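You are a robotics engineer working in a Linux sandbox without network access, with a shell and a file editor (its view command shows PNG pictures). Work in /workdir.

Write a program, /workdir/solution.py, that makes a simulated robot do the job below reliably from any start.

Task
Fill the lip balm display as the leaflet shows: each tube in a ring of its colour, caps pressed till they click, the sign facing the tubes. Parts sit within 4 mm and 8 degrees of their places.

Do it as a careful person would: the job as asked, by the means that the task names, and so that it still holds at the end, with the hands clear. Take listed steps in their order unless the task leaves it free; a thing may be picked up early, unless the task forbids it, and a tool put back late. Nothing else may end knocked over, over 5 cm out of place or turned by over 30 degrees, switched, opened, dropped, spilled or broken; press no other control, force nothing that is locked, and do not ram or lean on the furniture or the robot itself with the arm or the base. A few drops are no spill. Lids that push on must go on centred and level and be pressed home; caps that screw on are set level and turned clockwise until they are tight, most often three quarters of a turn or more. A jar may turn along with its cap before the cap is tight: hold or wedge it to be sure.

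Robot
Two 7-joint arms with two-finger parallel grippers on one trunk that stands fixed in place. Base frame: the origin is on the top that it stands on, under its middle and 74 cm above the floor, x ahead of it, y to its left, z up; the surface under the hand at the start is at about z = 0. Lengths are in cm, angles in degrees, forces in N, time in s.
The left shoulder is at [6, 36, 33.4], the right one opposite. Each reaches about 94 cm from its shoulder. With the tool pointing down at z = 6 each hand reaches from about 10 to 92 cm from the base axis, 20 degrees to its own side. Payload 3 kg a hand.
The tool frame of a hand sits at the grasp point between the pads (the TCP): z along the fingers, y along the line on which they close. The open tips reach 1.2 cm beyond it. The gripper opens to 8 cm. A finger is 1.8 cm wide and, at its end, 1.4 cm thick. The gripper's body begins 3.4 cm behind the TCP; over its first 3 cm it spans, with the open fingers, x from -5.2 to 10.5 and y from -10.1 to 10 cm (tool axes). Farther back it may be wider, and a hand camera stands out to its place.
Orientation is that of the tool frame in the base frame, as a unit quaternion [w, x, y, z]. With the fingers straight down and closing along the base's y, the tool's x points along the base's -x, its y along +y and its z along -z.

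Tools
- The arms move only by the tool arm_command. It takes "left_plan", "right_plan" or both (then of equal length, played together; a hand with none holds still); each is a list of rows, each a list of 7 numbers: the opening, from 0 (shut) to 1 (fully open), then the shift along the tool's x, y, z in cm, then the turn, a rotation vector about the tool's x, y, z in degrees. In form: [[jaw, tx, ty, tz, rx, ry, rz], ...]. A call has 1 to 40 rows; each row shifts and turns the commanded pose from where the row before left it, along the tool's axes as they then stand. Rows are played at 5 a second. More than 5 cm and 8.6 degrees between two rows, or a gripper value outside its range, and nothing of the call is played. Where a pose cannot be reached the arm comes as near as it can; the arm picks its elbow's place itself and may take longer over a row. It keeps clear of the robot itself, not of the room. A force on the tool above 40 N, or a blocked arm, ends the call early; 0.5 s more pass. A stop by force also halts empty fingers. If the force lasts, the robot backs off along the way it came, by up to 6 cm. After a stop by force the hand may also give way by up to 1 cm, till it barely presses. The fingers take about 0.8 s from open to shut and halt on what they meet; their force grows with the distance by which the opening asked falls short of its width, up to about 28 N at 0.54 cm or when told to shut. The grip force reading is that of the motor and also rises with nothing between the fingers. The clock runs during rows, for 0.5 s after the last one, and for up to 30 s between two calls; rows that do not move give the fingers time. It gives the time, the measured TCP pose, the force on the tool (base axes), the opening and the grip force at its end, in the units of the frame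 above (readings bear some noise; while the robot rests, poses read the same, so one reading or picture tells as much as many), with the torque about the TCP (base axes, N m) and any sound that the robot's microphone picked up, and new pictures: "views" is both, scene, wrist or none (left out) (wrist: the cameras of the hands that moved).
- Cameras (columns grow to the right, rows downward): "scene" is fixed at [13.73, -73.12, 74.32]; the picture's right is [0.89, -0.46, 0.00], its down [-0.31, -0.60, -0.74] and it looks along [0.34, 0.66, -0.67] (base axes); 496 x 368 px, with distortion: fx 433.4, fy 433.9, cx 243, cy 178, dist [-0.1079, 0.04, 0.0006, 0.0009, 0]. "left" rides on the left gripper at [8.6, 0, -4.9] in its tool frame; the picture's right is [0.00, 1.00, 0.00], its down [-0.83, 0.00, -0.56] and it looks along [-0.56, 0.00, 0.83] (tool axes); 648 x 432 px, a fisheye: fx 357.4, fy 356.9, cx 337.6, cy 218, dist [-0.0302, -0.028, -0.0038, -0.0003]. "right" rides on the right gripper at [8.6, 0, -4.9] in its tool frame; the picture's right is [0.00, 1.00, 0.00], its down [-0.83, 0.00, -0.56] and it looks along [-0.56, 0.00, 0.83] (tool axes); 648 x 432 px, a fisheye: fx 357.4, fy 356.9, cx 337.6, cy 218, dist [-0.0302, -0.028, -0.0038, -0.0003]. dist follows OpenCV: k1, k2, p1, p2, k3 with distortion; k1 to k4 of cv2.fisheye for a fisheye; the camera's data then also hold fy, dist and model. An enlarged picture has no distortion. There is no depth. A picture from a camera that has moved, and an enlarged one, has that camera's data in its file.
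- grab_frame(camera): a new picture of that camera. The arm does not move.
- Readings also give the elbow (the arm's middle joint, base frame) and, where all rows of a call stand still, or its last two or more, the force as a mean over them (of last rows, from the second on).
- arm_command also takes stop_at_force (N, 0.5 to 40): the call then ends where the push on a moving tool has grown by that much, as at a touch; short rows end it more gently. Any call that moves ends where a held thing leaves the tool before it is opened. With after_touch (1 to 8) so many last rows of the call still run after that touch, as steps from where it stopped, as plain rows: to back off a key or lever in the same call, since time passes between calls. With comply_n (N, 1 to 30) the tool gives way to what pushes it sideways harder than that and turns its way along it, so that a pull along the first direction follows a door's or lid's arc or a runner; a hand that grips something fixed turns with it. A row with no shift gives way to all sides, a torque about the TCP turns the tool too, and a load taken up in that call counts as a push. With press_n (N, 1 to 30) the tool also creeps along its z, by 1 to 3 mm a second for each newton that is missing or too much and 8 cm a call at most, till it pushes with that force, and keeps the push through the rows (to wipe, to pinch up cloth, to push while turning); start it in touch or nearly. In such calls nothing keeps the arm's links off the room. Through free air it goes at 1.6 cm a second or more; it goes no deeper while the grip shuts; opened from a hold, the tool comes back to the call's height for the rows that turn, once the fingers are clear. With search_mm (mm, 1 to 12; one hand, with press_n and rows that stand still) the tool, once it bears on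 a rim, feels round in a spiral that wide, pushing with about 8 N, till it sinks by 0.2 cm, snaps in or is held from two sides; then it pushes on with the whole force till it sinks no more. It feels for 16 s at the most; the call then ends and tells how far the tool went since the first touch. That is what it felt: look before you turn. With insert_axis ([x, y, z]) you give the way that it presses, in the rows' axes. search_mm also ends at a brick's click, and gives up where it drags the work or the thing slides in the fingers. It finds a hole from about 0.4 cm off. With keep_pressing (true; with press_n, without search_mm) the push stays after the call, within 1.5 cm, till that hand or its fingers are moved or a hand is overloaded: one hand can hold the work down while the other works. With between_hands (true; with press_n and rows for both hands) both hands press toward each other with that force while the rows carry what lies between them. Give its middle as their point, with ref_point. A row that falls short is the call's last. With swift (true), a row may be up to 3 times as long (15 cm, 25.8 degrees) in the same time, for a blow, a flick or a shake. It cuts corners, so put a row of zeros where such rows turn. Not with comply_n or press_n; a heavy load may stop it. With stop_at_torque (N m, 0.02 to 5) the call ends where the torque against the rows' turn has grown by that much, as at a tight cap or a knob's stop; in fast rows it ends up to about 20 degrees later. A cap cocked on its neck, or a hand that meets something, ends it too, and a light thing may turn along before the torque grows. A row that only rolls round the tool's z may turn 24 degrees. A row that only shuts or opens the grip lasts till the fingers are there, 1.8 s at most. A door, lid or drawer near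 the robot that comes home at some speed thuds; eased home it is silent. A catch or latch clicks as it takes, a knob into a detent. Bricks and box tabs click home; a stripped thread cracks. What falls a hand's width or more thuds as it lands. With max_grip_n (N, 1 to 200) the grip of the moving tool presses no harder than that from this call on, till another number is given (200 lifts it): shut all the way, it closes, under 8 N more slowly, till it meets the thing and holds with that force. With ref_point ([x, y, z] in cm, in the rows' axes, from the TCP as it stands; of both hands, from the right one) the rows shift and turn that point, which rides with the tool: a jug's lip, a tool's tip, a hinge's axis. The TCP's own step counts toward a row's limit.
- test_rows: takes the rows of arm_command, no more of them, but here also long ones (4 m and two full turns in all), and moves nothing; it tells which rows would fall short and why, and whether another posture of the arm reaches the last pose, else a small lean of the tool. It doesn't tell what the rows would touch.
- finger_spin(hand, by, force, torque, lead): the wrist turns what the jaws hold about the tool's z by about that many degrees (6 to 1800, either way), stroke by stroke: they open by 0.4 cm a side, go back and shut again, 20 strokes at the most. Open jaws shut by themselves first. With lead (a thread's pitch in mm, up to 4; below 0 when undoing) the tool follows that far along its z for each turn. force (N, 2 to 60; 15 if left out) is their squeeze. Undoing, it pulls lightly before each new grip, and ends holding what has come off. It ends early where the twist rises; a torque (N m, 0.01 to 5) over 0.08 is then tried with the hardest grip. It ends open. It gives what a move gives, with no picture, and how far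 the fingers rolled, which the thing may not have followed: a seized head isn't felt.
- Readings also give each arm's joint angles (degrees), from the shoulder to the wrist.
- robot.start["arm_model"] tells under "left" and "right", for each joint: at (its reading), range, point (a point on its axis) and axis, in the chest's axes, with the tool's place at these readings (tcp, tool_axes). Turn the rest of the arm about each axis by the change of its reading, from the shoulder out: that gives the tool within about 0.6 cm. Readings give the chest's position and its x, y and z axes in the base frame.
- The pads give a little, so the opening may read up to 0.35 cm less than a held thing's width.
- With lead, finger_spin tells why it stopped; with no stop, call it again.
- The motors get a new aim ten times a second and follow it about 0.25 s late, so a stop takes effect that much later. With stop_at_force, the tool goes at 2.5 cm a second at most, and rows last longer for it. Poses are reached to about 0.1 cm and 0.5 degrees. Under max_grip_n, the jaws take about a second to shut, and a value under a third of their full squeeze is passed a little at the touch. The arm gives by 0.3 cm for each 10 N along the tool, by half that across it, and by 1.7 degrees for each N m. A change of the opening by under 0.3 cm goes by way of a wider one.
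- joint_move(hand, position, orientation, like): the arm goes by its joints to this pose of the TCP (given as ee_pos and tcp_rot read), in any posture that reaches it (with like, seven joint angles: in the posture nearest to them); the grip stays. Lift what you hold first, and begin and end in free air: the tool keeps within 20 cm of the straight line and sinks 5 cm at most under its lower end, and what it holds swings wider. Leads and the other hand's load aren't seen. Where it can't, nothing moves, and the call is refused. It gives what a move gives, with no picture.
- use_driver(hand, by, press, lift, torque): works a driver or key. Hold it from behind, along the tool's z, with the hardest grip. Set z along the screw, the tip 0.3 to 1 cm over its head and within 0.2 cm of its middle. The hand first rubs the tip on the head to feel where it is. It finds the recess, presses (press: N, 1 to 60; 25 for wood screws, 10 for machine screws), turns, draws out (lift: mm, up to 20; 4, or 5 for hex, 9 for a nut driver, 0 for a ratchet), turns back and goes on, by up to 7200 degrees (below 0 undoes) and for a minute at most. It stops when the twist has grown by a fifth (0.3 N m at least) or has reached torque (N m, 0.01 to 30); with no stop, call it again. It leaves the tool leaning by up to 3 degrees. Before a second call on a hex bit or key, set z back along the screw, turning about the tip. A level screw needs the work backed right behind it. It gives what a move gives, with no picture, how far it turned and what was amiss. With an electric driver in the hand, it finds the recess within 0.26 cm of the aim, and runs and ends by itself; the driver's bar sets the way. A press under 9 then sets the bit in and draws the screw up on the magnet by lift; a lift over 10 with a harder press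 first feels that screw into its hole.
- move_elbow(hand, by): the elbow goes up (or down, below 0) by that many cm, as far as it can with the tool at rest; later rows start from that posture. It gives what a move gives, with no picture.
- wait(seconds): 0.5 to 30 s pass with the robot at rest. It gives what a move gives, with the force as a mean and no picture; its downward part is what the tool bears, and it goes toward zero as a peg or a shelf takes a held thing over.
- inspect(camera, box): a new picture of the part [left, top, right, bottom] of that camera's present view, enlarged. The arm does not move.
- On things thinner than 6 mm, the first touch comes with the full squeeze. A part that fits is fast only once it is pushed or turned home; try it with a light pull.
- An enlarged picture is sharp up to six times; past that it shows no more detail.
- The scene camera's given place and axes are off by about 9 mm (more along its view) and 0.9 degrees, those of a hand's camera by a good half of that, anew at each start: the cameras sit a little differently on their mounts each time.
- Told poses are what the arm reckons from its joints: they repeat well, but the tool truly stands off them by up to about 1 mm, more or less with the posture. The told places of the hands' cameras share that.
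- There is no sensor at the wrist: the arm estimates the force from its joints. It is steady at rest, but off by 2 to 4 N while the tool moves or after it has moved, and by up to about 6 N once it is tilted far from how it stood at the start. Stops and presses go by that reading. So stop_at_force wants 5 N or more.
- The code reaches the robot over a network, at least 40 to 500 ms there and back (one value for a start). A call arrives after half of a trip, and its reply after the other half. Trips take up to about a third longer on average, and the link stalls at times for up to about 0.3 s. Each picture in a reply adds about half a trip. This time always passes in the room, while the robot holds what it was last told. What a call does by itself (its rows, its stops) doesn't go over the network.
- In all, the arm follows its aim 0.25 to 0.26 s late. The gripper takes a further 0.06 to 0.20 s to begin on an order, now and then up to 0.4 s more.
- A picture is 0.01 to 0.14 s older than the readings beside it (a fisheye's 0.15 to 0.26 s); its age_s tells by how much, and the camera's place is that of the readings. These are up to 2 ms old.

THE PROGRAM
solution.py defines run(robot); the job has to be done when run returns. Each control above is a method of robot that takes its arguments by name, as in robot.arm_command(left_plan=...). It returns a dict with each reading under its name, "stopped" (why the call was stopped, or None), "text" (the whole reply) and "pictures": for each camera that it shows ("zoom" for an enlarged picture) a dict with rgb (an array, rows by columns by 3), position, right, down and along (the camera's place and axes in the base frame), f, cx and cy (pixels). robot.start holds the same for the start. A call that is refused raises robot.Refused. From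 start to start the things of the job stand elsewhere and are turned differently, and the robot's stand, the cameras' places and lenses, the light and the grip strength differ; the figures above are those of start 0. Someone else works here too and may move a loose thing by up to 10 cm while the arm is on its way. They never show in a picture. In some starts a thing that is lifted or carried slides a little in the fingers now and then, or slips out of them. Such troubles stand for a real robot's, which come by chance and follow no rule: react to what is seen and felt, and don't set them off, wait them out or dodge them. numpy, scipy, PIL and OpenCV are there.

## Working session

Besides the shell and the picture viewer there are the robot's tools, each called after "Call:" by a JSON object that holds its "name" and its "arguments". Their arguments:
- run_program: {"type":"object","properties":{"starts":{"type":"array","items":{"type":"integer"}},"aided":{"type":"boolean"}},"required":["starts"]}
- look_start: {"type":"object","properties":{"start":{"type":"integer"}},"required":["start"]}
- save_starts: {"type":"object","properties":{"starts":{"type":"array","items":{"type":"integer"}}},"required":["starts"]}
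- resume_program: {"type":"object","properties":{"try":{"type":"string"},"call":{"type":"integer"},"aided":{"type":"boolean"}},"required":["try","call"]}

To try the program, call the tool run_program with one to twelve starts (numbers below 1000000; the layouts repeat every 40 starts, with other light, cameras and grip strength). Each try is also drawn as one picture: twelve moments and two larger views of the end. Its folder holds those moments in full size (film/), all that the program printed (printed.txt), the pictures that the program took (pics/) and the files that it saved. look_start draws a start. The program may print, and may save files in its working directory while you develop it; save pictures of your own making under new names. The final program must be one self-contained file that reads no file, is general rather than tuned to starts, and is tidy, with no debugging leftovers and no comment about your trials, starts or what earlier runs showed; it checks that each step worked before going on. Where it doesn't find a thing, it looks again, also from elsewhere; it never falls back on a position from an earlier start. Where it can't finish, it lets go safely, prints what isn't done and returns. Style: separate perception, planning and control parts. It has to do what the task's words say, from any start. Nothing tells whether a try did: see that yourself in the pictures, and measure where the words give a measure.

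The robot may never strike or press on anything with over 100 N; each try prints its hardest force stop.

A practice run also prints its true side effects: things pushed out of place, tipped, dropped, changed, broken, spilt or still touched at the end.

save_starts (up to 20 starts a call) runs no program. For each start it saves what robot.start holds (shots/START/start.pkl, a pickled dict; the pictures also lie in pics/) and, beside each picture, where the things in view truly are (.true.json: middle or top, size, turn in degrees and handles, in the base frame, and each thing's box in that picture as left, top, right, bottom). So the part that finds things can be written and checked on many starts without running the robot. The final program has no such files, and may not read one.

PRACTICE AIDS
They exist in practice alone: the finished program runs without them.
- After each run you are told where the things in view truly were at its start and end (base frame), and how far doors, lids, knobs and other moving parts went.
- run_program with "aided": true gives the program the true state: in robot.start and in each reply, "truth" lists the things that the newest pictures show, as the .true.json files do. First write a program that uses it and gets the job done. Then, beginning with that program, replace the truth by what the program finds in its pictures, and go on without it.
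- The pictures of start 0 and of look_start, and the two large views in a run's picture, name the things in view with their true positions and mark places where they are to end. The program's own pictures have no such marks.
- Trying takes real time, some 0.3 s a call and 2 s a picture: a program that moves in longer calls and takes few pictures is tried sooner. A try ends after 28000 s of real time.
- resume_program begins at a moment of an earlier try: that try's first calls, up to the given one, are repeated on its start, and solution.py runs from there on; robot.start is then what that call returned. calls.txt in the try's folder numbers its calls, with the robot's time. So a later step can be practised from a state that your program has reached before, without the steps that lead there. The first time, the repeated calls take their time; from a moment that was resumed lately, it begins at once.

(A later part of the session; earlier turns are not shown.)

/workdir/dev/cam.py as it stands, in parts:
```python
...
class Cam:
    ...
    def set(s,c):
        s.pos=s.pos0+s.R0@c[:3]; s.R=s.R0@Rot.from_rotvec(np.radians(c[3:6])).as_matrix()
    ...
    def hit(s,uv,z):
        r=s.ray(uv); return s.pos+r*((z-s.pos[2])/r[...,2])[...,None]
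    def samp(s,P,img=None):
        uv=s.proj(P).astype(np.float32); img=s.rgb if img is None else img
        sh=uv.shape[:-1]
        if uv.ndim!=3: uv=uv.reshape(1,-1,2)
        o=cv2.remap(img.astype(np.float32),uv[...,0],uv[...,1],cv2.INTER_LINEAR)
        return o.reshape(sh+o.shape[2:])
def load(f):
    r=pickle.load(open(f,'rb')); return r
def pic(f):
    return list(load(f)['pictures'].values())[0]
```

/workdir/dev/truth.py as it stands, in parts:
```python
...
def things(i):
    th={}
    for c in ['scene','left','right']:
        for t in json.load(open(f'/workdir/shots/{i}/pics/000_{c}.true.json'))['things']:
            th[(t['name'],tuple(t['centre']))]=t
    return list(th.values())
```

```bash
cd /workdir; cat dev/ba.py; cat dev/truth.py; cat dev/meas.py
```

```text
from cam import *
D='/workdir/runs/005_start0/'
R0=np.array([[36.4,-5.5+4.6*k,4.6] for k in (-1.5,-.5,.5,1.5)]+[[31.1,-5.5+4.6*k,2.6] for k in (-1,0,1)])
def ring_obs(c,C):
    # radial edge search, iterate circle fit on the ring's plane
    a=np.linspace(0,2*np.pi,48,endpoint=False); d=np.stack([np.cos(a),np.sin(a),0*a],1)
    g=np.stack(np.meshgrid(np.arange(-2.2,2.2,.05),np.arange(-2.2,2.2,.05),indexing='ij'),-1)
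    G=np.dstack([g,0*g[...,0]])+C
    uv=c.proj(G[20:-20,20:-20]); H,W=c.rgb.shape[:2]
    if uv.min()<15 or uv[...,0].max()>W-15 or uv[...,1].max()>H-15: return None
    im=c.samp(G); m=im.min(-1)<0.6*np.percentile(im.min(-1),70)
    n,lab,st,ce=cv2.connectedComponentsWithStats(m.astype(np.uint8)); l=lab[44,44]
    if l==0: return None
    C=C+[ce[l][1]*.05-2.2,ce[l][0]*.05-2.2,0]
    for it in range(3):
        rr=np.arange(1.05,1.55,.01)
        P=C+d[:,None]*rr[None,:,None]
        v=c.samp(P); 
        inn=v[:,5:12].mean(1); out=v[:,-10:].mean(1); w=out-inn
        t=((v-inn[:,None])*w[:,None]).sum(-1)/(w*w).sum(-1)[:,None]
        r=rr[8]+(1-t[:,8:-5]).sum(1)*.01-.005
        A=np.stack([d[:,0],d[:,1],np.ones(48)],1); s=np.linalg.lstsq(A,r,rcond=None)[0]
        res=r-A@s; C=C+[s[0],s[1],0]
    return c.proj(C),s[2],res.std()
obs=[]
for k in range(14):
  for pre in ('c','cz'):
    c=Cam(pic(D+f'{pre}{k}.pkl'))
    for j in range(7):
        o=ring_obs(c,R0[j])
        if o is not None and o[2]<.025: obs.append((pre,k,c,j,*o))
print(len(obs))
for pre in ('c','cz'):
  ob=[o for o in obs if o[0]==pre]; print(pre,len(ob),'r',np.mean([o[5] for o in ob]),np.mean([o[6] for o in ob]))
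  def f(x):
    out=[]
    for _,k,c,j,uv,r,s in ob:
        c.set(x[(k//7)*6:(k//7)*6+6]); C=x[12:33].reshape(7,3)[j]+(x[33:36] if k>=7 else 0)
        out+=list((c.proj(C)-uv)/c.fx*np.linalg.norm(C-c.pos))
    return np.array(out)
  s=least_squares(f,np.r_[np.zeros(12),R0.ravel(),0,0,0]); x=s.x
  print('rms cm',s.fun.std(),x[:12].reshape(2,6),x[12:33].reshape(7,3),x[33:],sep='\n')
  r=s.fun.reshape(-1,2); ks=np.array([o[1] for o in ob])
  for k in range(14): print(k,r[ks==k].mean(0),r[ks==k].std(0),(ks==k).sum())
  np.save(f'cal_{pre}.npy',x)
import json,pickle,numpy as np
def things(i):
    th={}
    for c in ['scene','left','right']:
        for t in json.load(open(f'/workdir/shots/{i}/pics/000_{c}.true.json'))['things']:
            th[(t['name'],tuple(t['centre']))]=t
    return list(th.values())
from cam import *
D='/workdir/runs/005_start0/'
x=np.load('cal_cz.npy'); CR={'right':x[:6],'left':x[6:12]}
def ortho(c,o,u,v,ur,vr,res,tick=1):
    a=np.arange(ur[0],ur[1],res); b=np.arange(vr[0],vr[1],res)
    P=np.array(o)+a[None,:,None]*np.array(u)+b[:,None,None]*np.array(v)
    im=np.clip(c.samp(P)*1.25,0,255).astype(np.uint8)[:,:,::-1].copy(); ov=im.copy()
    for t in np.arange(np.ceil(ur[0]/tick)*tick,ur[1],tick):
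        i=int(round((t-ur[0])/res)); cv2.line(ov,(i,0),(i,9999),(255,255,0)); cv2.putText(im,f'{t:g}',(i+1,12),0,.4,(0,0,255));cv2.putText(ov,f'{t:g}',(i+1,12),0,.4,(0,0,255))
    for t in np.arange(np.ceil(vr[0]/tick)*tick,vr[1],tick):
        i=int(round((t-vr[0])/res)); cv2.line(ov,(0,i),(9999,i),(255,255,0)); cv2.putText(im,f'{t:g}',(1,i-2),0,.4,(0,0,255));cv2.putText(ov,f'{t:g}',(1,i-2),0,.4,(0,0,255))
    return cv2.addWeighted(im,.7,ov,.3,0)
if __name__=='__main__':
    ims=[]
    for k in (1,4):
        c=Cam(pic(D+f'g{k}.pkl'),CR['left']); r=load(D+f'gs{k}.pkl')
        q=r['right_tcp_rot']; R=Rot.from_quat([*q[1:],q[0]]).as_matrix(); p=np.array(r['right_ee_pos'])
        ims.append(ortho(c,p,R[:,0] if k==1 else R[:,1],R[:,2],(-12,12),(-17,3),.025))
    c=Cam(pic(D+'cz0.pkl'),CR['right'])
    b=ortho(c,[35.47,-5.45,4.58],[0,1,0],[1,0,0],(-12,12),(-8,8),.025)
    c=Cam(pic(D+'cz3.pkl'),CR['right'])
    b2=ortho(c,[35.47,-5.45,4.58],[0,1,0],[1,0,0],(-12,12),(-8,8),.025)
    cv2.imwrite('v.png',np.vstack([np.hstack(ims),np.hstack([b,b2])]))
```

```bash
cd /workdir/dev; cat > sheet.py <<'E'
import sys
from cam import *
def sheet(d,names,out='v.png',cols=3,scale=1):
    ims=[pic(f'{d}/{n}.pkl')['rgb'][:,:,::-1] for n in names]
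    while len(ims)%cols: ims.append(ims[0]*0)
    im=np.vstack([np.hstack(ims[i:i+cols]) for i in range(0,len(ims),cols)])
    cv2.imwrite(out,cv2.resize(im,None,fx=scale,fy=scale,interpolation=cv2.INTER_AREA))
if __name__=='__main__':
    sheet(f'/workdir/runs/009_start{sys.argv[1]}',[f's{k}' for k in (1,2,6,0,3,7,5,4)])
E
python sheet.py 4
```

```text
(no output)
```

View /workdir/dev/v.png

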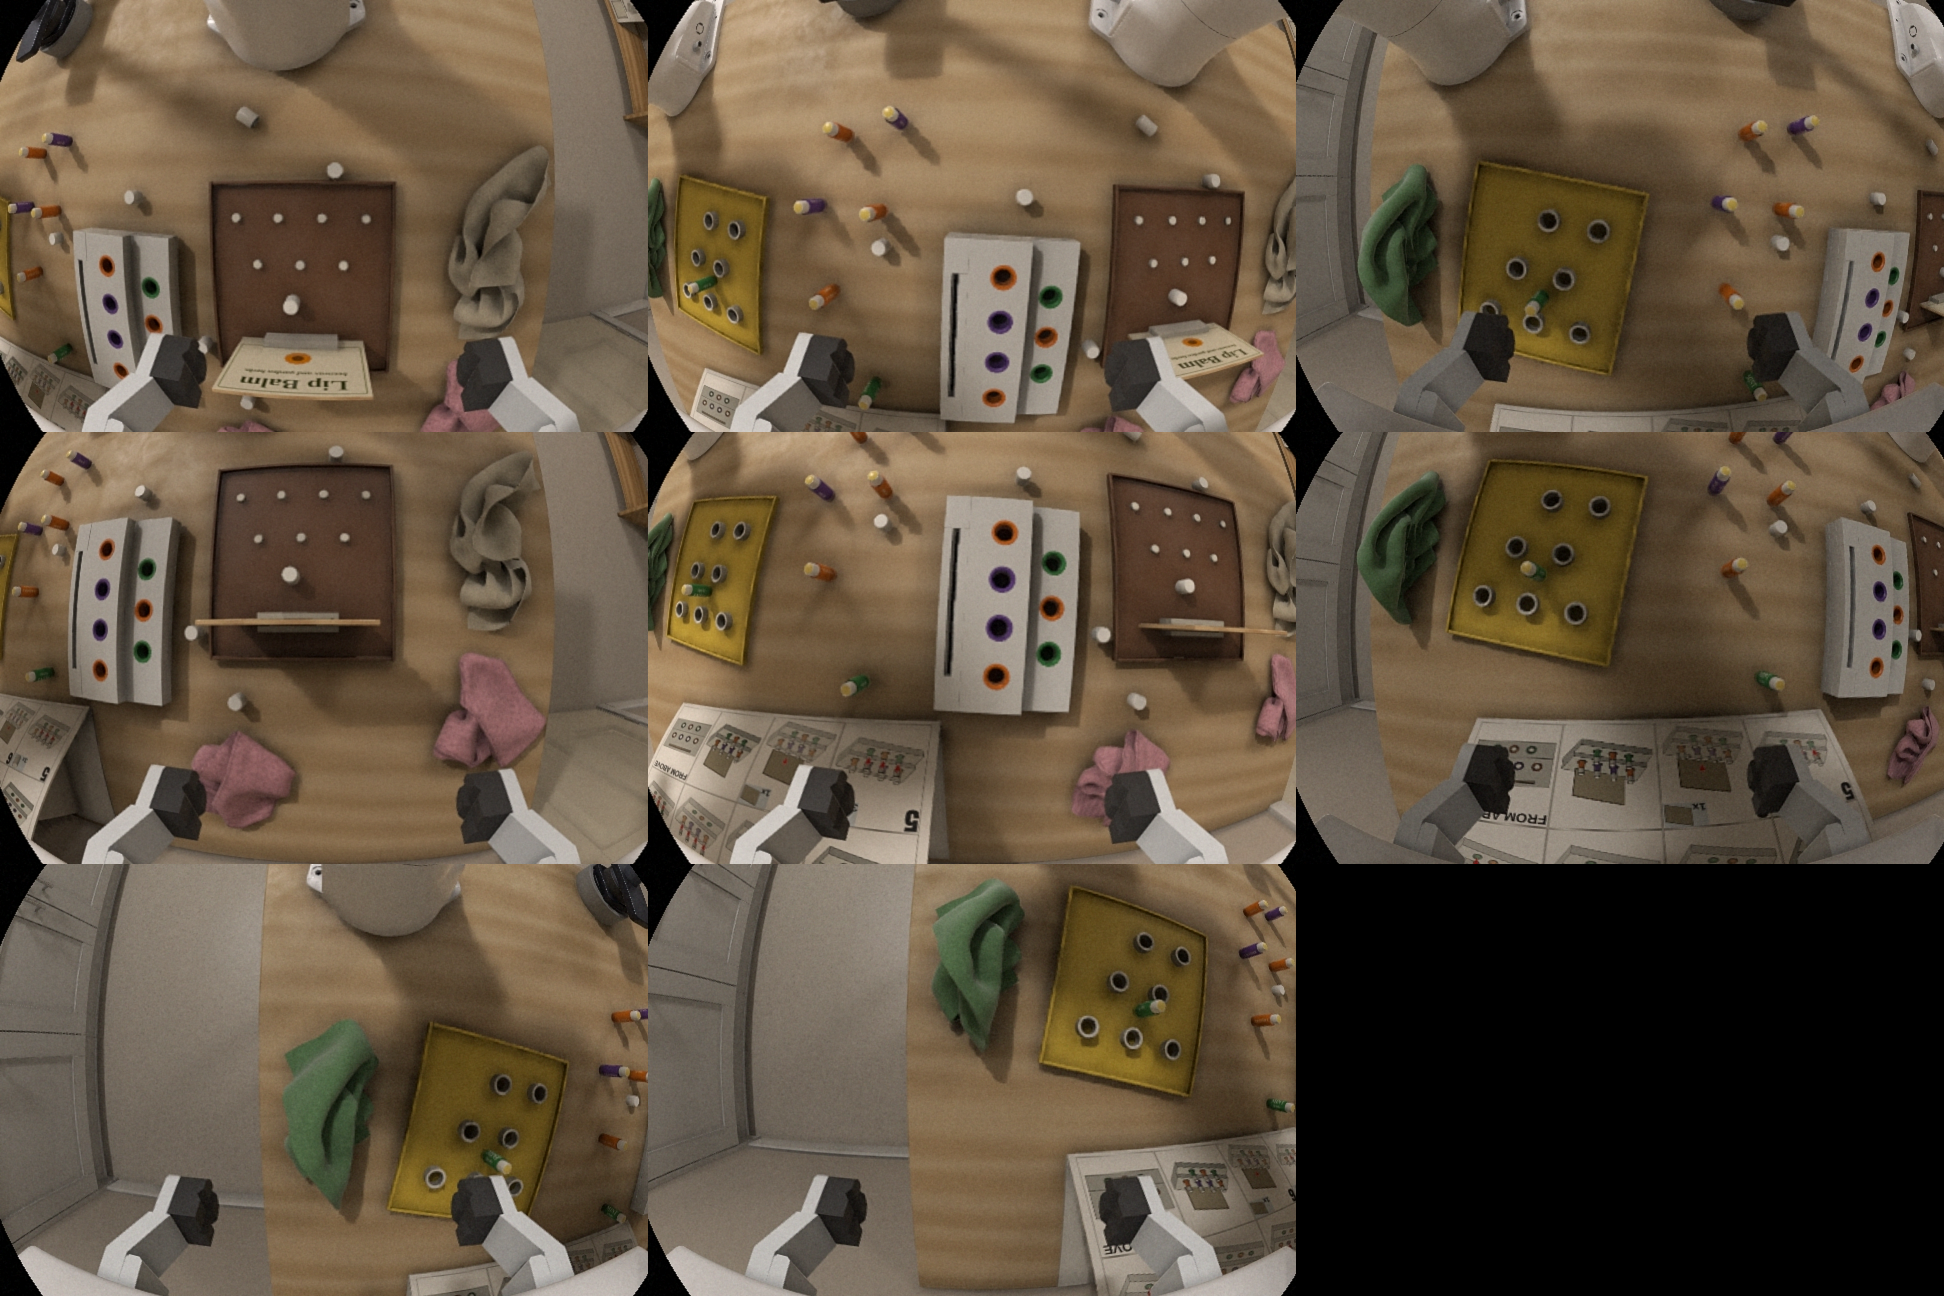

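```bash
cd /workdir/dev; cat > t.py <<'E'
from cam import *
ims=[pic(f'/workdir/runs/009_start{s}/s{k}.pkl')['rgb'][:,:,::-1] for s,k in [(0,2),(1,2),(2,1),(3,6),(5,1),(7,2),(9,6),(10,1),(11,3),(13,2),(14,6),(14,1)]]
cv2.imwrite('v.png',np.vstack([np.hstack(ims[i:i+3]) for i in range(0,12,3)]))
E
python t.py
```

```text
(no output)
```

View /workdir/dev/v.png

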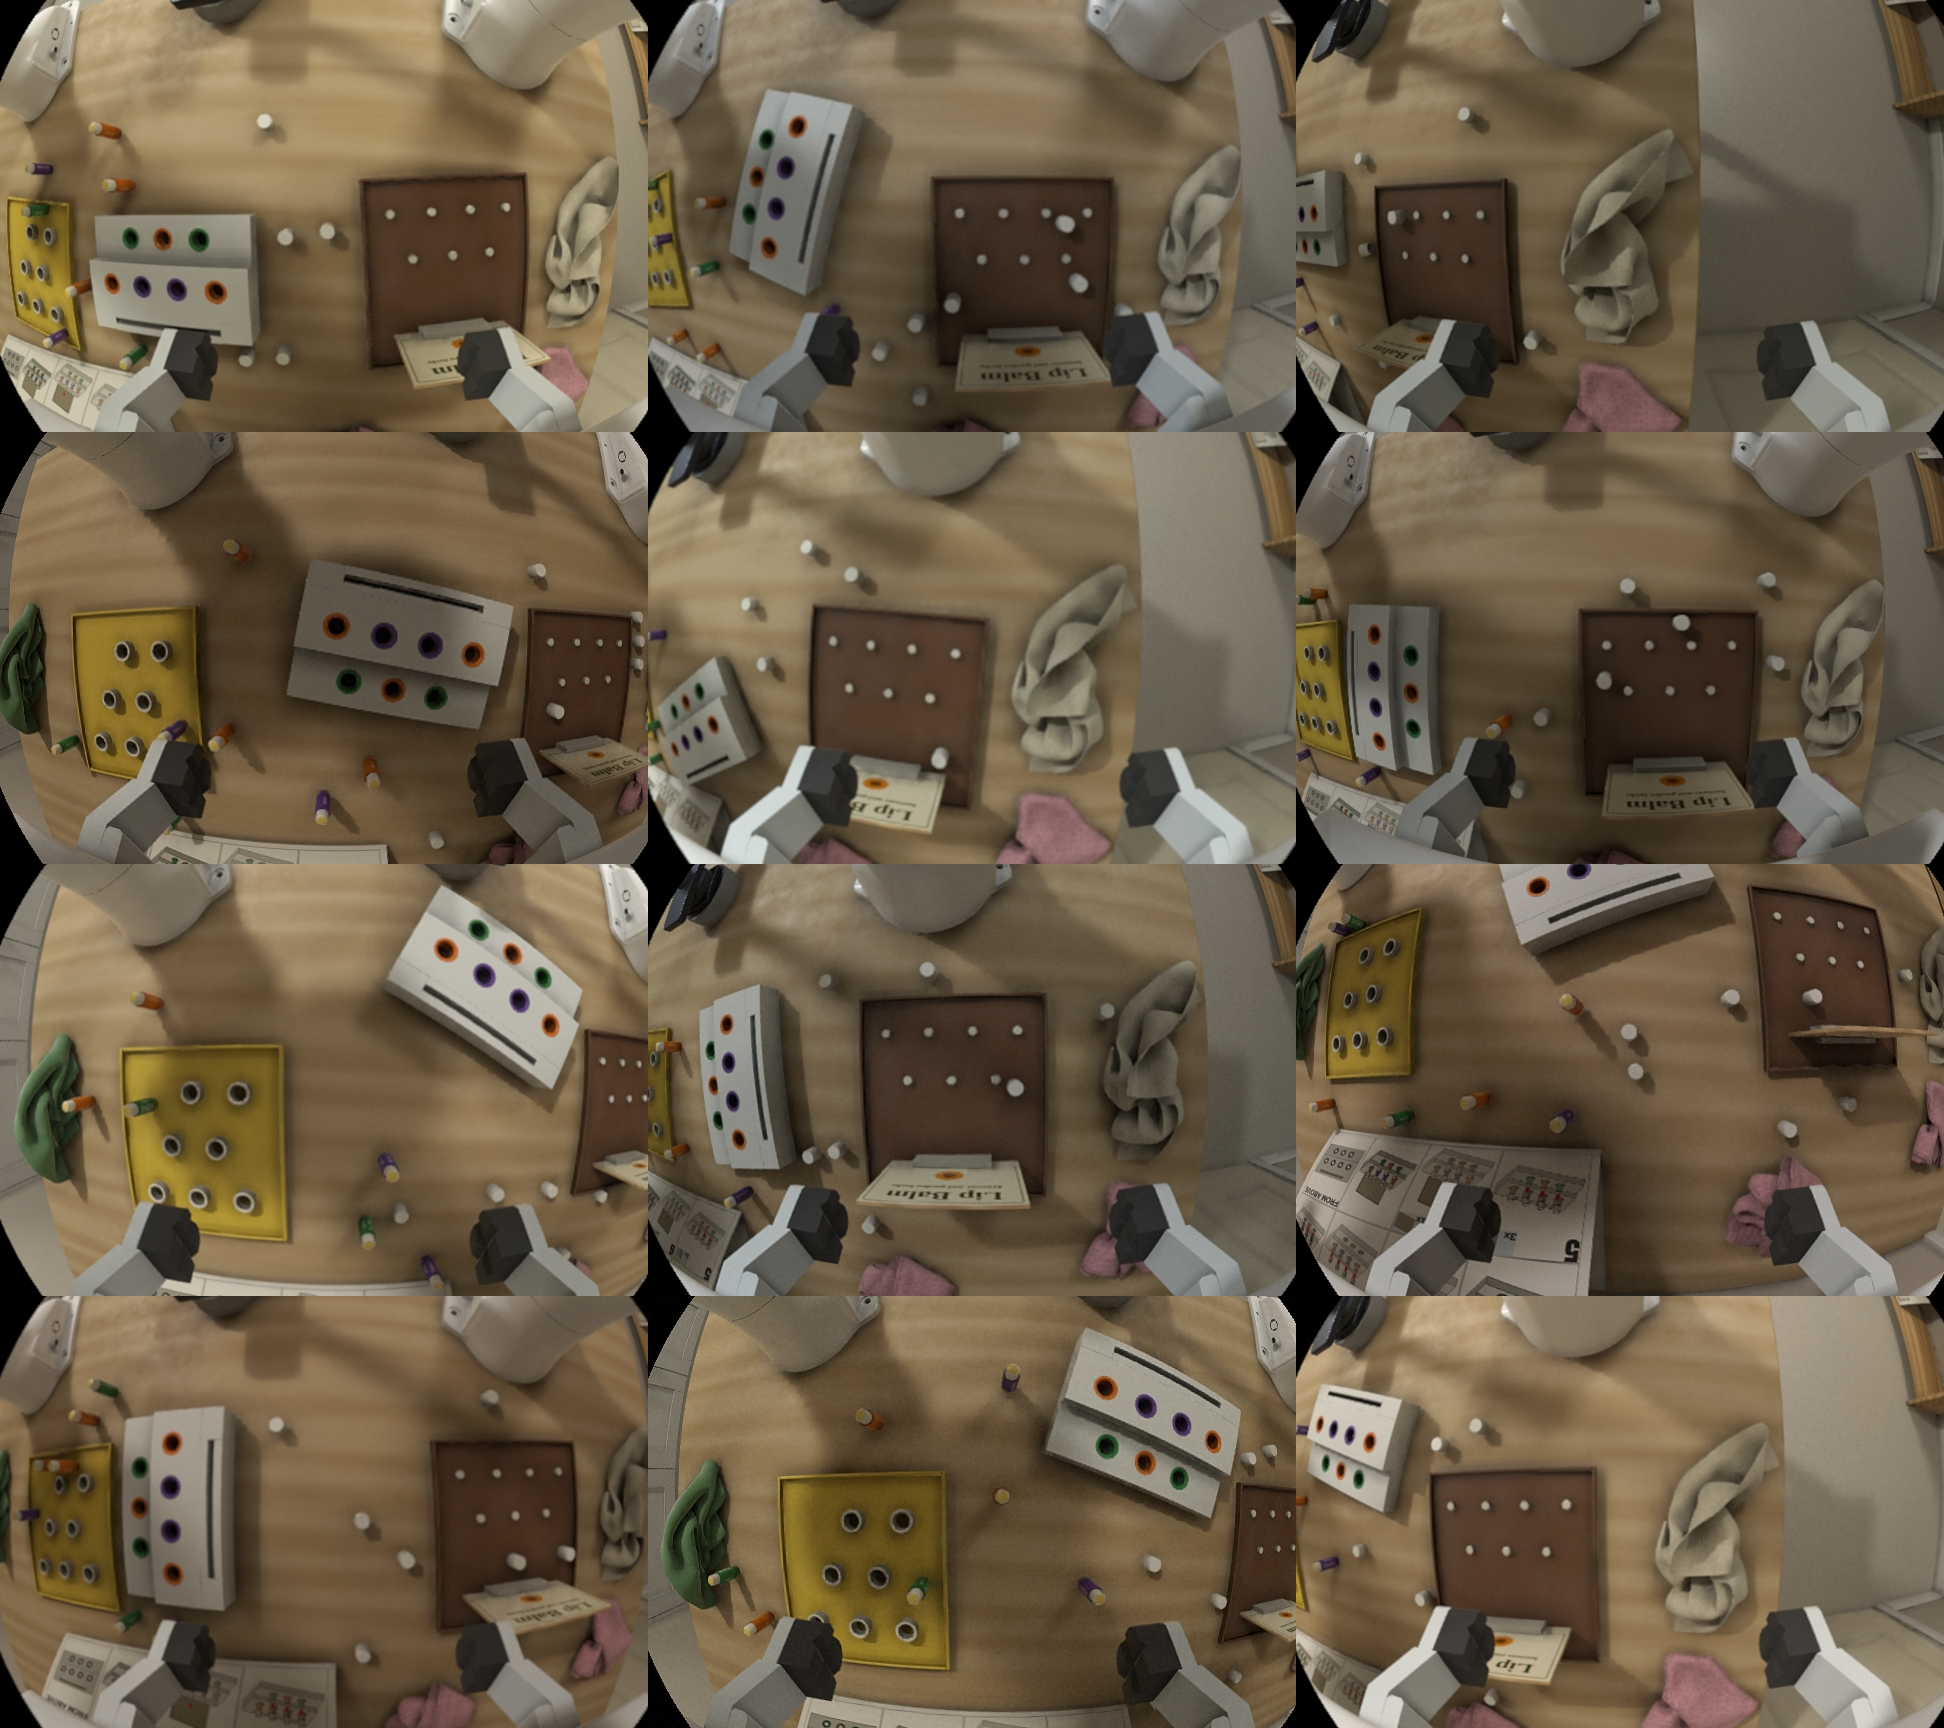

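```bash
cd /workdir/dev; python - <<'E'
from cam import *
s=load('/workdir/runs/009_start4/start.pkl')
print([k for k in s])
m=s['arm_model']
for h in m:
    print(h, m[h] if not isinstance(m[h],dict) else '')
    if isinstance(m[h],dict):
        for k,v in m[h].items():
            if isinstance(v,list) and isinstance(v[0],dict):
                for j in v: print('  ',j)
            else: print('  ',k,v)
for k in range(8):
    r=load(f'/workdir/runs/009_start4/s{k}.pkl'); h='left' if k<4 else 'right'
    print(r[h+'_ee_pos'],r[h+'_joint angles'],r[h+'_elbow'])
print(r['truth'][:3] if isinstance(r['truth'],list) else r['truth'])
print({k:v for k,v in r['pictures']['right'].items() if k!='rgb'})
print(s['chest position'],[load(f'/workdir/shots/{i}/start.pkl')['chest position'] for i in range(0,40,5)])
E
```

```text
['stopped', 'text', 't', 'left_ee_pos', 'left_tcp_rot', 'left_ft_force', 'left_wrist_torque', 'left_finger_gap', 'left_grip_force', 'left_joint angles', 'left_elbow', 'right_ee_pos', 'right_tcp_rot', 'right_ft_force', 'right_wrist_torque', 'right_finger_gap', 'right_grip_force', 'right_joint angles', 'right_elbow', 'chest position', 'chest axes', 'truth', 'pictures', 'arm_model']
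left 
   at [-2.85, -26.85, 0.19, 144.1, 0.09, 62.79, -2.75]
   range [[-164.0, 164.0], [-99.0, 99.0], [-164.0, 164.0], [6.0, 174.0], [-164.0, 164.0], [-33.0, 179.0], [-209.0, 119.0]]
   point [[6.0, 36.0, 0.0], [6.0, 36.0, 0.0], [-8.26, 35.29, 28.2], [-0.9, 35.63, 31.92], [36.97, 37.42, 21.68], [36.97, 37.42, 21.68], [45.75, 37.84, 10.97]]
   axis [[0.0, 0.0, -1.0], [-0.0498, 0.9988, 0.0], [0.4512, 0.0225, -0.8922], [-0.0468, 0.9989, 0.0015], [-0.8881, -0.0423, 0.4578], [-0.0475, 0.9989, 0.0001], [0.0006, -0.0001, 1.0]]
   slides [False, False, False, False, False, False, False]
   tcp [45.75, 37.84, 0.97]
   tool_axes [[-1.0, 0.0005, 0.0006], [0.0005, 1.0, 0.0001], [-0.0006, 0.0001, -1.0]]
right 
   at [20.27, 7.13, 4.96, 113.82, -0.71, 59.07, 25.55]
   range [[-164.0, 164.0], [-99.0, 99.0], [-164.0, 164.0], [6.0, 174.0], [-164.0, 164.0], [-33.0, 179.0], [-209.0, 119.0]]
   point [[6.0, -36.0, 0.0], [6.0, -36.0, 0.0], [9.68, -34.64, 31.36], [17.08, -31.15, 30.34], [50.67, -15.19, 17.68], [50.67, -15.19, 17.68], [58.61, -11.39, 6.98]]
   axis [[0.0, 0.0, 1.0], [-0.3465, 0.938, 0.0], [0.1165, 0.043, 0.9923], [-0.4257, 0.9048, 0.0107], [0.7738, 0.3702, -0.5139], [-0.4315, 0.9021, 0.0001], [0.0001, 0.0001, -1.0]]
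   slides [False, False, False, False, False, False, False]
   tcp [58.61, -11.39, -3.02]
   tool_axes [[-1.0, -0.0002, -0.0001], [-0.0002, 1.0, 0.0001], [0.0001, 0.0001, -1.0]]
[48.98, 42.01, 29.39] [-4.7, 1.3, -1.7, 120.3, -3.3, 88.2, -5.6] [14.89, 36.99, 64.79]
[32.01, 42.0, 29.41] [-6.2, -28.3, -3.0, 150.4, -5.7, 87.6, -6.8] [-1.78, 35.6, 65.09]
[31.97, 14.05, 29.46] [11.6, -18.9, 19.0, 141.6, 19.7, 84.1, 21.3] [2.72, 33.88, 65.81]
[48.96, 14.07, 29.44] [7.4, 8.1, 15.8, 112.2, 9.2, 87.7, 20.9] [17.9, 32.21, 63.59]
[48.99, -42.02, 29.42] [6.1, 1.5, -12.7, 120.1, -2.9, 88.4, -5.8] [15.02, -36.9, 64.82]
[32.03, -42.02, 29.4] [4.7, -28.9, -13.4, 150.2, -9.0, 88.4, -2.7] [-2.11, -38.61, 64.91]
[32.0, -14.04, 29.45] [22.2, -18.0, 8.8, 141.7, 17.4, 83.2, 23.7] [3.7, -35.6, 65.99]
[49.02, -14.04, 29.42] [17.5, 8.1, 5.1, 112.0, 10.5, 88.1, 19.8] [17.79, -31.51, 63.5]
[{'name': 'display block', 'centre': [41.8, 16.8, 2.3], 'size': [21.0, 13.6, 4.6], 'yaw': 177.0, 'tilt': 0, 'foot_top_z': [0.0, 4.7]}, {'name': 'orange lip balm', 'centre': [20.3, -1.1, 3.0], 'size': [1.6, 1.6, 6.0], 'yaw': -13.0, 'tilt': 0, 'foot_top_z': [0.0, 6.0]}, {'name': 'purple lip balm', 'centre': [19.2, 5.2, 3.0], 'size': [1.6, 1.6, 6.0], 'yaw': 22.0, 'tilt': 0, 'foot_top_z': [0.0, 6.0]}]
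{'position': array([ 44.01, -14.08,  37.92]), 'right': array([-0.001,  1.   ,  0.002]), 'down': array([0.998, 0.001, 0.07 ]), 'along': array([ 0.07 ,  0.002, -0.998]), 'f': 357.4, 'cx': 337.6, 'cy': 218.0, 'fy': 356.9, 'dist': array([-0.03 , -0.028, -0.004, -0.   ]), 'model': 'fisheye', 'age_s': 0.181}
[-0.01, -0.01, 33.41] [[0.0, 0.01, 33.39], [0.01, 0.01, 33.41], [0.01, 0.0, 33.4], [-0.0, -0.0, 33.42], [-0.01, 0.01, 33.39], [-0.01, -0.0, 33.41], [-0.02, 0.0, 33.4], [-0.01, 0.01, 33.4]]
```

```bash
cd /workdir/dev; python - <<'E'
from truth import *
for i in (4,9):
  for t in things(i):
    if 'lip balm' in t['name'] or t['name']=='cap' and t.get('tilt',0)<5: continue
    print({k:v for k,v in t.items() if k not in('box','box_px')})
import collections
c=collections.defaultdict(list)
for i in range(40):
    for t in things(i):
        if 'size' in t and 'balm' not in t['name']: c[(t['name'],tuple(t['size']))].append(t['centre'][:2]+[t.get('yaw',0)])
for k,v in c.items(): v=np.array(v); print(k,len(v),v.min(0),v.max(0))
E
```

```text
{'name': 'display block', 'centre': [41.8, 16.8, 2.3], 'size': [21.0, 13.6, 4.6], 'yaw': 177.0, 'tilt': 0, 'foot_top_z': [0.0, 4.7]}
{'name': 'display block', 'centre': [18.6, 3.0, 2.3], 'size': [21.0, 13.6, 4.6], 'yaw': -119.0, 'tilt': 0, 'foot_top_z': [0.0, 4.7]}
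('display block', (21.0, 13.6, 4.6)) 40 [  18.6  -16.8 -180. ] [ 41.9  16.8 178. ]
('display leaflet', (42.0, 19.3, 26.5)) 5 [ 59.  -36.9 -92. ] [ 64.8 -10.5 -90. ]
```

```bash
cd /workdir/dev; cat > t.py <<'E'
from cam import *
S=(0,1,2,3,4,5,7,9,10,11,13,14)
def ch(im):
    L=np.log(im.astype(np.float32)+4); return np.stack([L[...,0]-L[...,1],L[...,2]-L[...,1],L[...,1]],-1)
panel=[]
for s in S:
  for h,k in (('L',2),('R',6)):
    r=load(f'/workdir/runs/009_start{s}/s{k}.pkl'); c=Cam(list(r['pictures'].values())[0])
    g=np.stack(np.meshgrid(np.arange(14,48,.25),np.arange(-20,20,.25)+c.pos[1],[0.],indexing='ij'),-1)[:,:,0]
    v=ch(c.samp(g)).reshape(-1,3); t=np.median(v,0)
    b=[x for x in r['truth'] if x['name']=='display block'][0]
    y=np.radians(b['yaw']); vv=-np.array([np.sin(-y)*0+np.cos(y),np.sin(y),0]); 
    u=np.array([np.cos(y),np.sin(y),0]); w=np.array([-np.sin(y),np.cos(y),0])
    P=np.array([b['centre'][0],b['centre'][1],4.6])+np.linspace(-7,7,30)[:,None]*u+3.6*w
    wb=np.median(ch(c.samp(P)),0)
    f=ch(c.rgb)
    print(s,h,'table',t,'block-table',wb-t,'finger',np.median(f[400:425,100:115].reshape(-1,3),0)-t,'pad',np.median(f[350:370,170:190].reshape(-1,3),0)-t)
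    if (s,h) in ((4,'L'),(3,'R'),(10,'L'),(14,'R')):
        f=ch(cv2.GaussianBlur(c.rgb,(0,0),.7))-t
        panel.append(np.hstack([np.clip(128+f[...,0]*300,0,255),np.clip(128+f[...,1]*300,0,255),np.clip(128+(f[...,1]-f[...,0])*200,0,255)]))
print(set(x['name'] for x in r['truth']))
cv2.imwrite('v.png',np.vstack(panel))
E
python t.py
```

```text
0 L table [ 0.17  -0.361  4.618] block-table [-0.142  0.229  0.366] finger [-0.17   0.286  0.581] pad [-0.138  0.259 -0.507]
0 R table [ 0.177 -0.366  4.675] block-table [-0.138  0.214  0.273] finger [-0.171  0.283  0.479] pad [-0.105  0.197 -0.89 ]
1 L table [ 0.145 -0.271  4.374] block-table [-0.152  0.229  0.399] finger [-0.178  0.271  0.486] pad [-0.123  0.214 -0.908]
1 R table [ 0.111 -0.262  4.31 ] block-table [-0.142  0.229  0.266] finger [-0.179  0.284  0.511] pad [-0.134  0.237 -0.783]
2 L table [ 0.168 -0.339  4.336] block-table [-0.136  0.216  0.321] finger [-0.182  0.282  0.633] pad [-0.109  0.187 -0.902]
2 R table [ 0.204 -0.307  4.458] block-table [-0.131  0.206  0.189] finger [-0.178  0.278  0.585] pad [-0.148  0.25  -0.686]
3 L table [ 0.184 -0.334  4.29 ] block-table [-0.138  0.206  0.3  ] finger [-0.145  0.21   0.04 ] pad [-0.089  0.143 -1.032]
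3 R table [ 0.207 -0.36   4.271] block-table [-0.132  0.213  0.218] finger [-0.178  0.283  0.549] pad [-0.12   0.222 -0.837]
4 L table [ 0.203 -0.302  4.715] block-table [-0.145  0.226  0.345] finger [-0.173  0.272  0.588] pad [-0.131  0.239 -0.588]
4 R table [ 0.217 -0.349  4.309] block-table [-0.149  0.269  0.529] finger [-0.16   0.27   0.202] pad [-0.147  0.265 -1.051]
5 L table [ 0.131 -0.294  4.713] block-table [-0.118  0.192  0.104] finger [-0.169  0.28   0.643] pad [-0.131  0.226 -0.884]
5 R table [ 0.16  -0.324  4.604] block-table [-0.126  0.204  0.092] finger [-0.16   0.26   0.124] pad [-0.121  0.228 -0.843]
7 L table [ 0.172 -0.312  4.248] block-table [-0.16   0.235  0.527] finger [-0.165  0.273  0.58 ] pad [-0.145  0.224 -0.214]
7 R table [ 0.171 -0.323  4.43 ] block-table [-0.137  0.214  0.304] finger [-0.171  0.276  0.497] pad [-0.14   0.236 -0.904]
9 L table [ 0.219 -0.355  4.586] block-table [-0.174  0.266  0.699] finger [-0.193  0.297  0.761] pad [-0.162  0.278 -0.366]
9 R table [ 0.187 -0.348  4.57 ] block-table [-0.173  0.287  0.672] finger [-0.181  0.3    0.48 ] pad [-0.125  0.231 -0.857]
10 L table [ 0.14  -0.27   4.644] block-table [-0.149  0.23   0.393] finger [-0.14   0.228 -0.213] pad [-0.077  0.137 -1.242]
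10 R table [ 0.19  -0.349  4.441] block-table [-0.167  0.28   0.633] finger [-0.182  0.298  0.338] pad [-0.162  0.262 -0.803]
11 L table [ 0.192 -0.301  4.61 ] block-table [-0.158  0.25   0.463] finger [-0.176  0.279  0.61 ] pad [-0.094  0.163 -1.176]
11 R table [ 0.13  -0.315  4.338] block-table [-0.169  0.281  0.673] finger [-0.173  0.285  0.277] pad [-0.13   0.217 -0.937]
13 L table [ 0.213 -0.345  4.476] block-table [-0.161  0.244  0.509] finger [-0.183  0.288  0.624] pad [-0.156  0.265 -0.525]
13 R table [ 0.246 -0.38   4.194] block-table [-0.157  0.268  0.617] finger [-0.169  0.287  0.381] pad [-0.09   0.213 -0.975]
14 L table [ 0.202 -0.342  4.517] block-table [-0.175  0.27   0.748] finger [-0.143  0.219  0.016] pad [-0.096  0.175 -0.99 ]
14 R table [ 0.199 -0.389  4.408] block-table [-0.178  0.301  0.684] finger [-0.18   0.3    0.207] pad [-0.133  0.23  -0.974]
{'purple lip balm', 'orange lip balm', 'green lip balm', 'display block', 'lip balm cap', 'lip balm sign'}[ WARN:0@1.558] global loadsave.cpp:1063 imwrite_ Unsupported depth image for selected encoder is fallbacked to CV_8U.
```

View /workdir/dev/v.png

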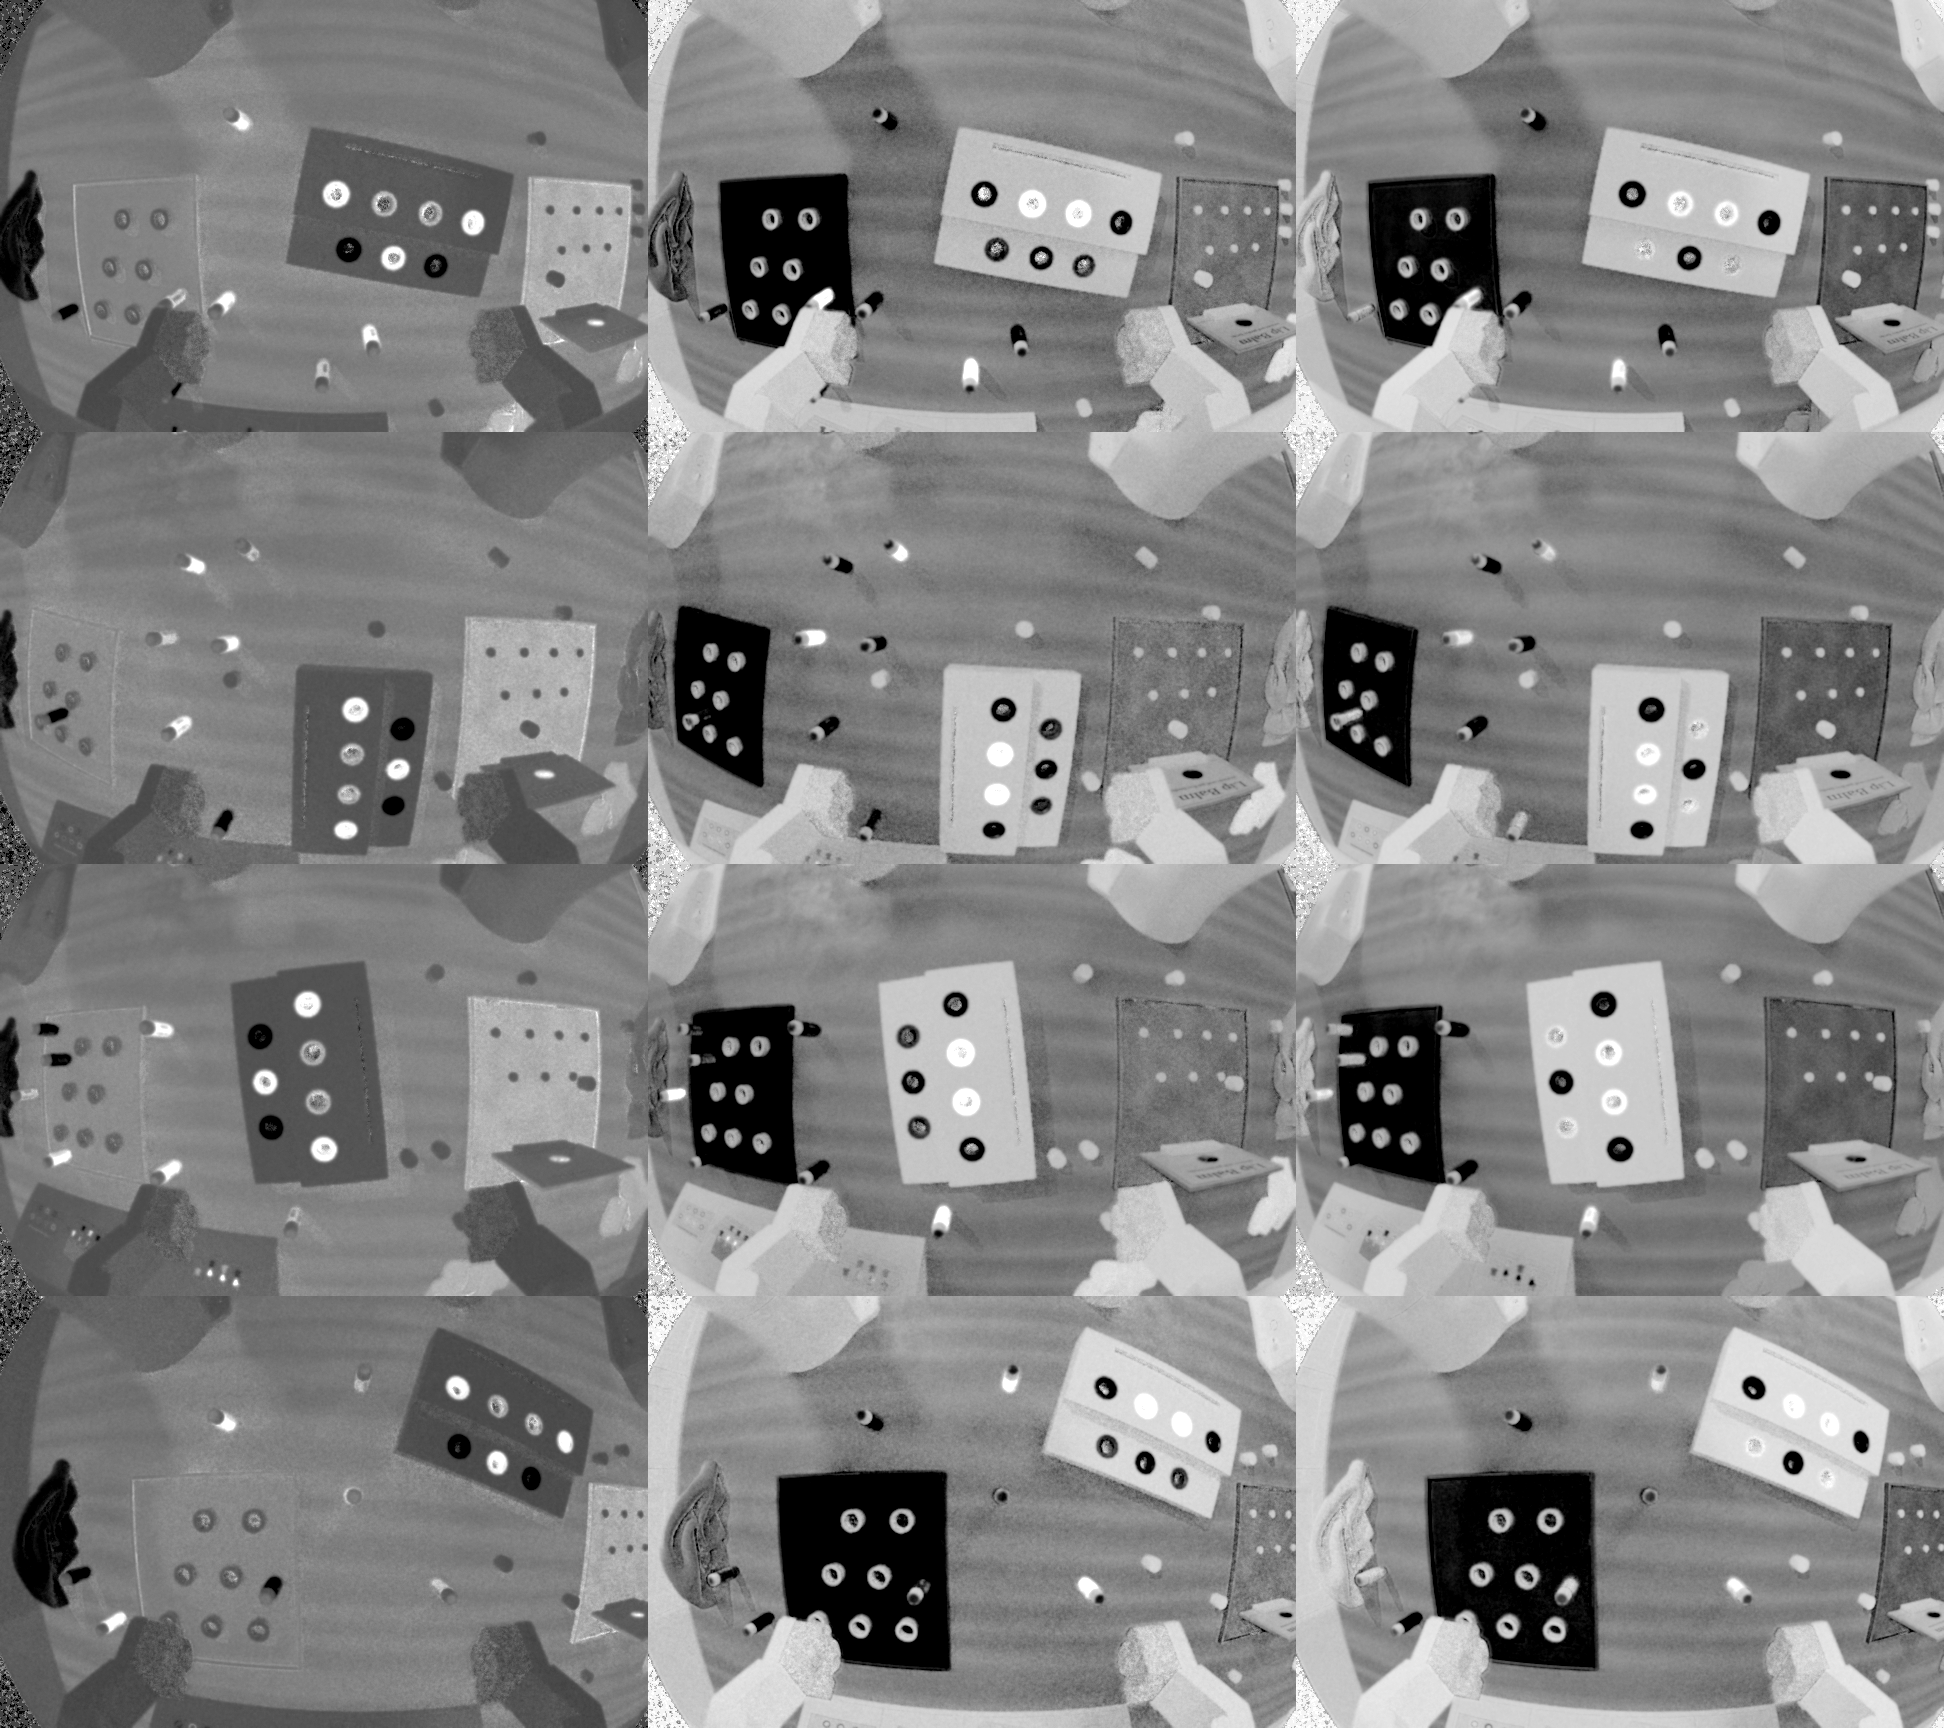

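```bash
cd /workdir/dev; cat > t.py <<'E'
from cam import *
S=(0,1,2,3,4,5,7,9,10,11,13,14)
def ch(im):
    L=np.log(im.astype(np.float32)+4); return np.stack([L[...,0]-L[...,1],L[...,2]-L[...,1],L[...,1]],-1)
H=np.zeros((400,400)); H2=np.zeros((400,400))
for s in S:
  for ks in ((0,1,2,3),(4,5,6,7)):
    vs=[]
    for k in ks:
      c=Cam(pic(f'/workdir/runs/009_start{s}/s{k}.pkl'))
      f=ch(cv2.GaussianBlur(c.rgb,(0,0),.8)); yy,xx=np.mgrid[:432,:648]
      P=c.hit(np.stack([xx,yy],-1),0)
      m=(P[...,0]>14)&(P[...,0]<66)&(abs(P[...,1])<60)&(np.hypot(xx-337,yy-218)<300)&((yy<295)|(abs(xx-337)<120))&(yy<415)
      g=np.maximum(*[cv2.morphologyEx(f[...,i].copy(),cv2.MORPH_GRADIENT,np.ones((3,3))) for i in (0,1)])
      vs.append(f[m&(g<.12)&(f[...,2]>3)])
    t=np.median(np.vstack(vs),0); print(s,t,[np.median(v,0)[:2]-t[:2] for v in vs])
    v=np.vstack(vs)-t
    H+=np.histogram2d(v[:,1],v[:,0],400,[(-1.6,1.4),(-1.4,1.6)])[0]
im=cv2.applyColorMap((np.log1p(H)/np.log1p(H.max())*255).astype(np.uint8),cv2.COLORMAP_TURBO)[::-1]; im=cv2.resize(im,None,fx=3,fy=3,interpolation=0)
for a in np.arange(-1.2,1.6,.2):
    x=int((a+1.4)/3*1200); y=1200-int((a+1.6)/3*1200)
    cv2.line(im,(x,0),(x,1200),(90,90,90)); cv2.line(im,(0,y),(1200,y),(90,90,90)); cv2.putText(im,f'{a:.1f}',(x,14),0,.5,(255,255,255)); cv2.putText(im,f'{a:.1f}',(0,y),0,.5,(255,255,255))
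cv2.imwrite('v.png',im)
E
python t.py | head -8
```

```text
0 [ 0.18  -0.351  4.654] [array([0.002, 0.034], dtype=float32), array([-0.012,  0.013], dtype=float32), array([-0.005, -0.013], dtype=float32), array([ 0.011, -0.015], dtype=float32)]
0 [ 0.171 -0.368  4.875] [array([-0.012,  0.016], dtype=float32), array([ 0.001, -0.002], dtype=float32), array([ 0.006, -0.005], dtype=float32), array([ 0.004, -0.002], dtype=float32)]
1 [ 0.14  -0.253  4.489] [array([-0.005,  0.049], dtype=float32), array([-0.011,  0.018], dtype=float32), array([-0.   , -0.013], dtype=float32), array([ 0.012, -0.019], dtype=float32)]
1 [ 0.113 -0.267  4.477] [array([-0.008,  0.009], dtype=float32), array([ 0.001, -0.005], dtype=float32), array([ 0.003, -0.004], dtype=float32), array([0.003, 0.   ], dtype=float32)]
2 [ 0.16  -0.313  4.443] [array([-0.005,  0.048], dtype=float32), array([-0.013,  0.018], dtype=float32), array([-0.001, -0.014], dtype=float32), array([ 0.016, -0.02 ], dtype=float32)]
2 [ 0.206 -0.314  4.635] [array([-0.004,  0.003], dtype=float32), array([ 0.002, -0.001], dtype=float32), array([0.001, 0.001], dtype=float32), array([ 0.001, -0.001], dtype=float32)]
3 [ 0.176 -0.31   4.304] [array([-0.007,  0.052], dtype=float32), array([-0.016,  0.022], dtype=float32), array([-0.003, -0.012], dtype=float32), array([ 0.021, -0.03 ], dtype=float32)]
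3 [ 0.206 -0.364  4.595] [array([-0.007,  0.005], dtype=float32), array([ 0.001, -0.002], dtype=float32), array([ 0.004, -0.001], dtype=float32), array([ 0.002, -0.001], dtype=float32)]
```

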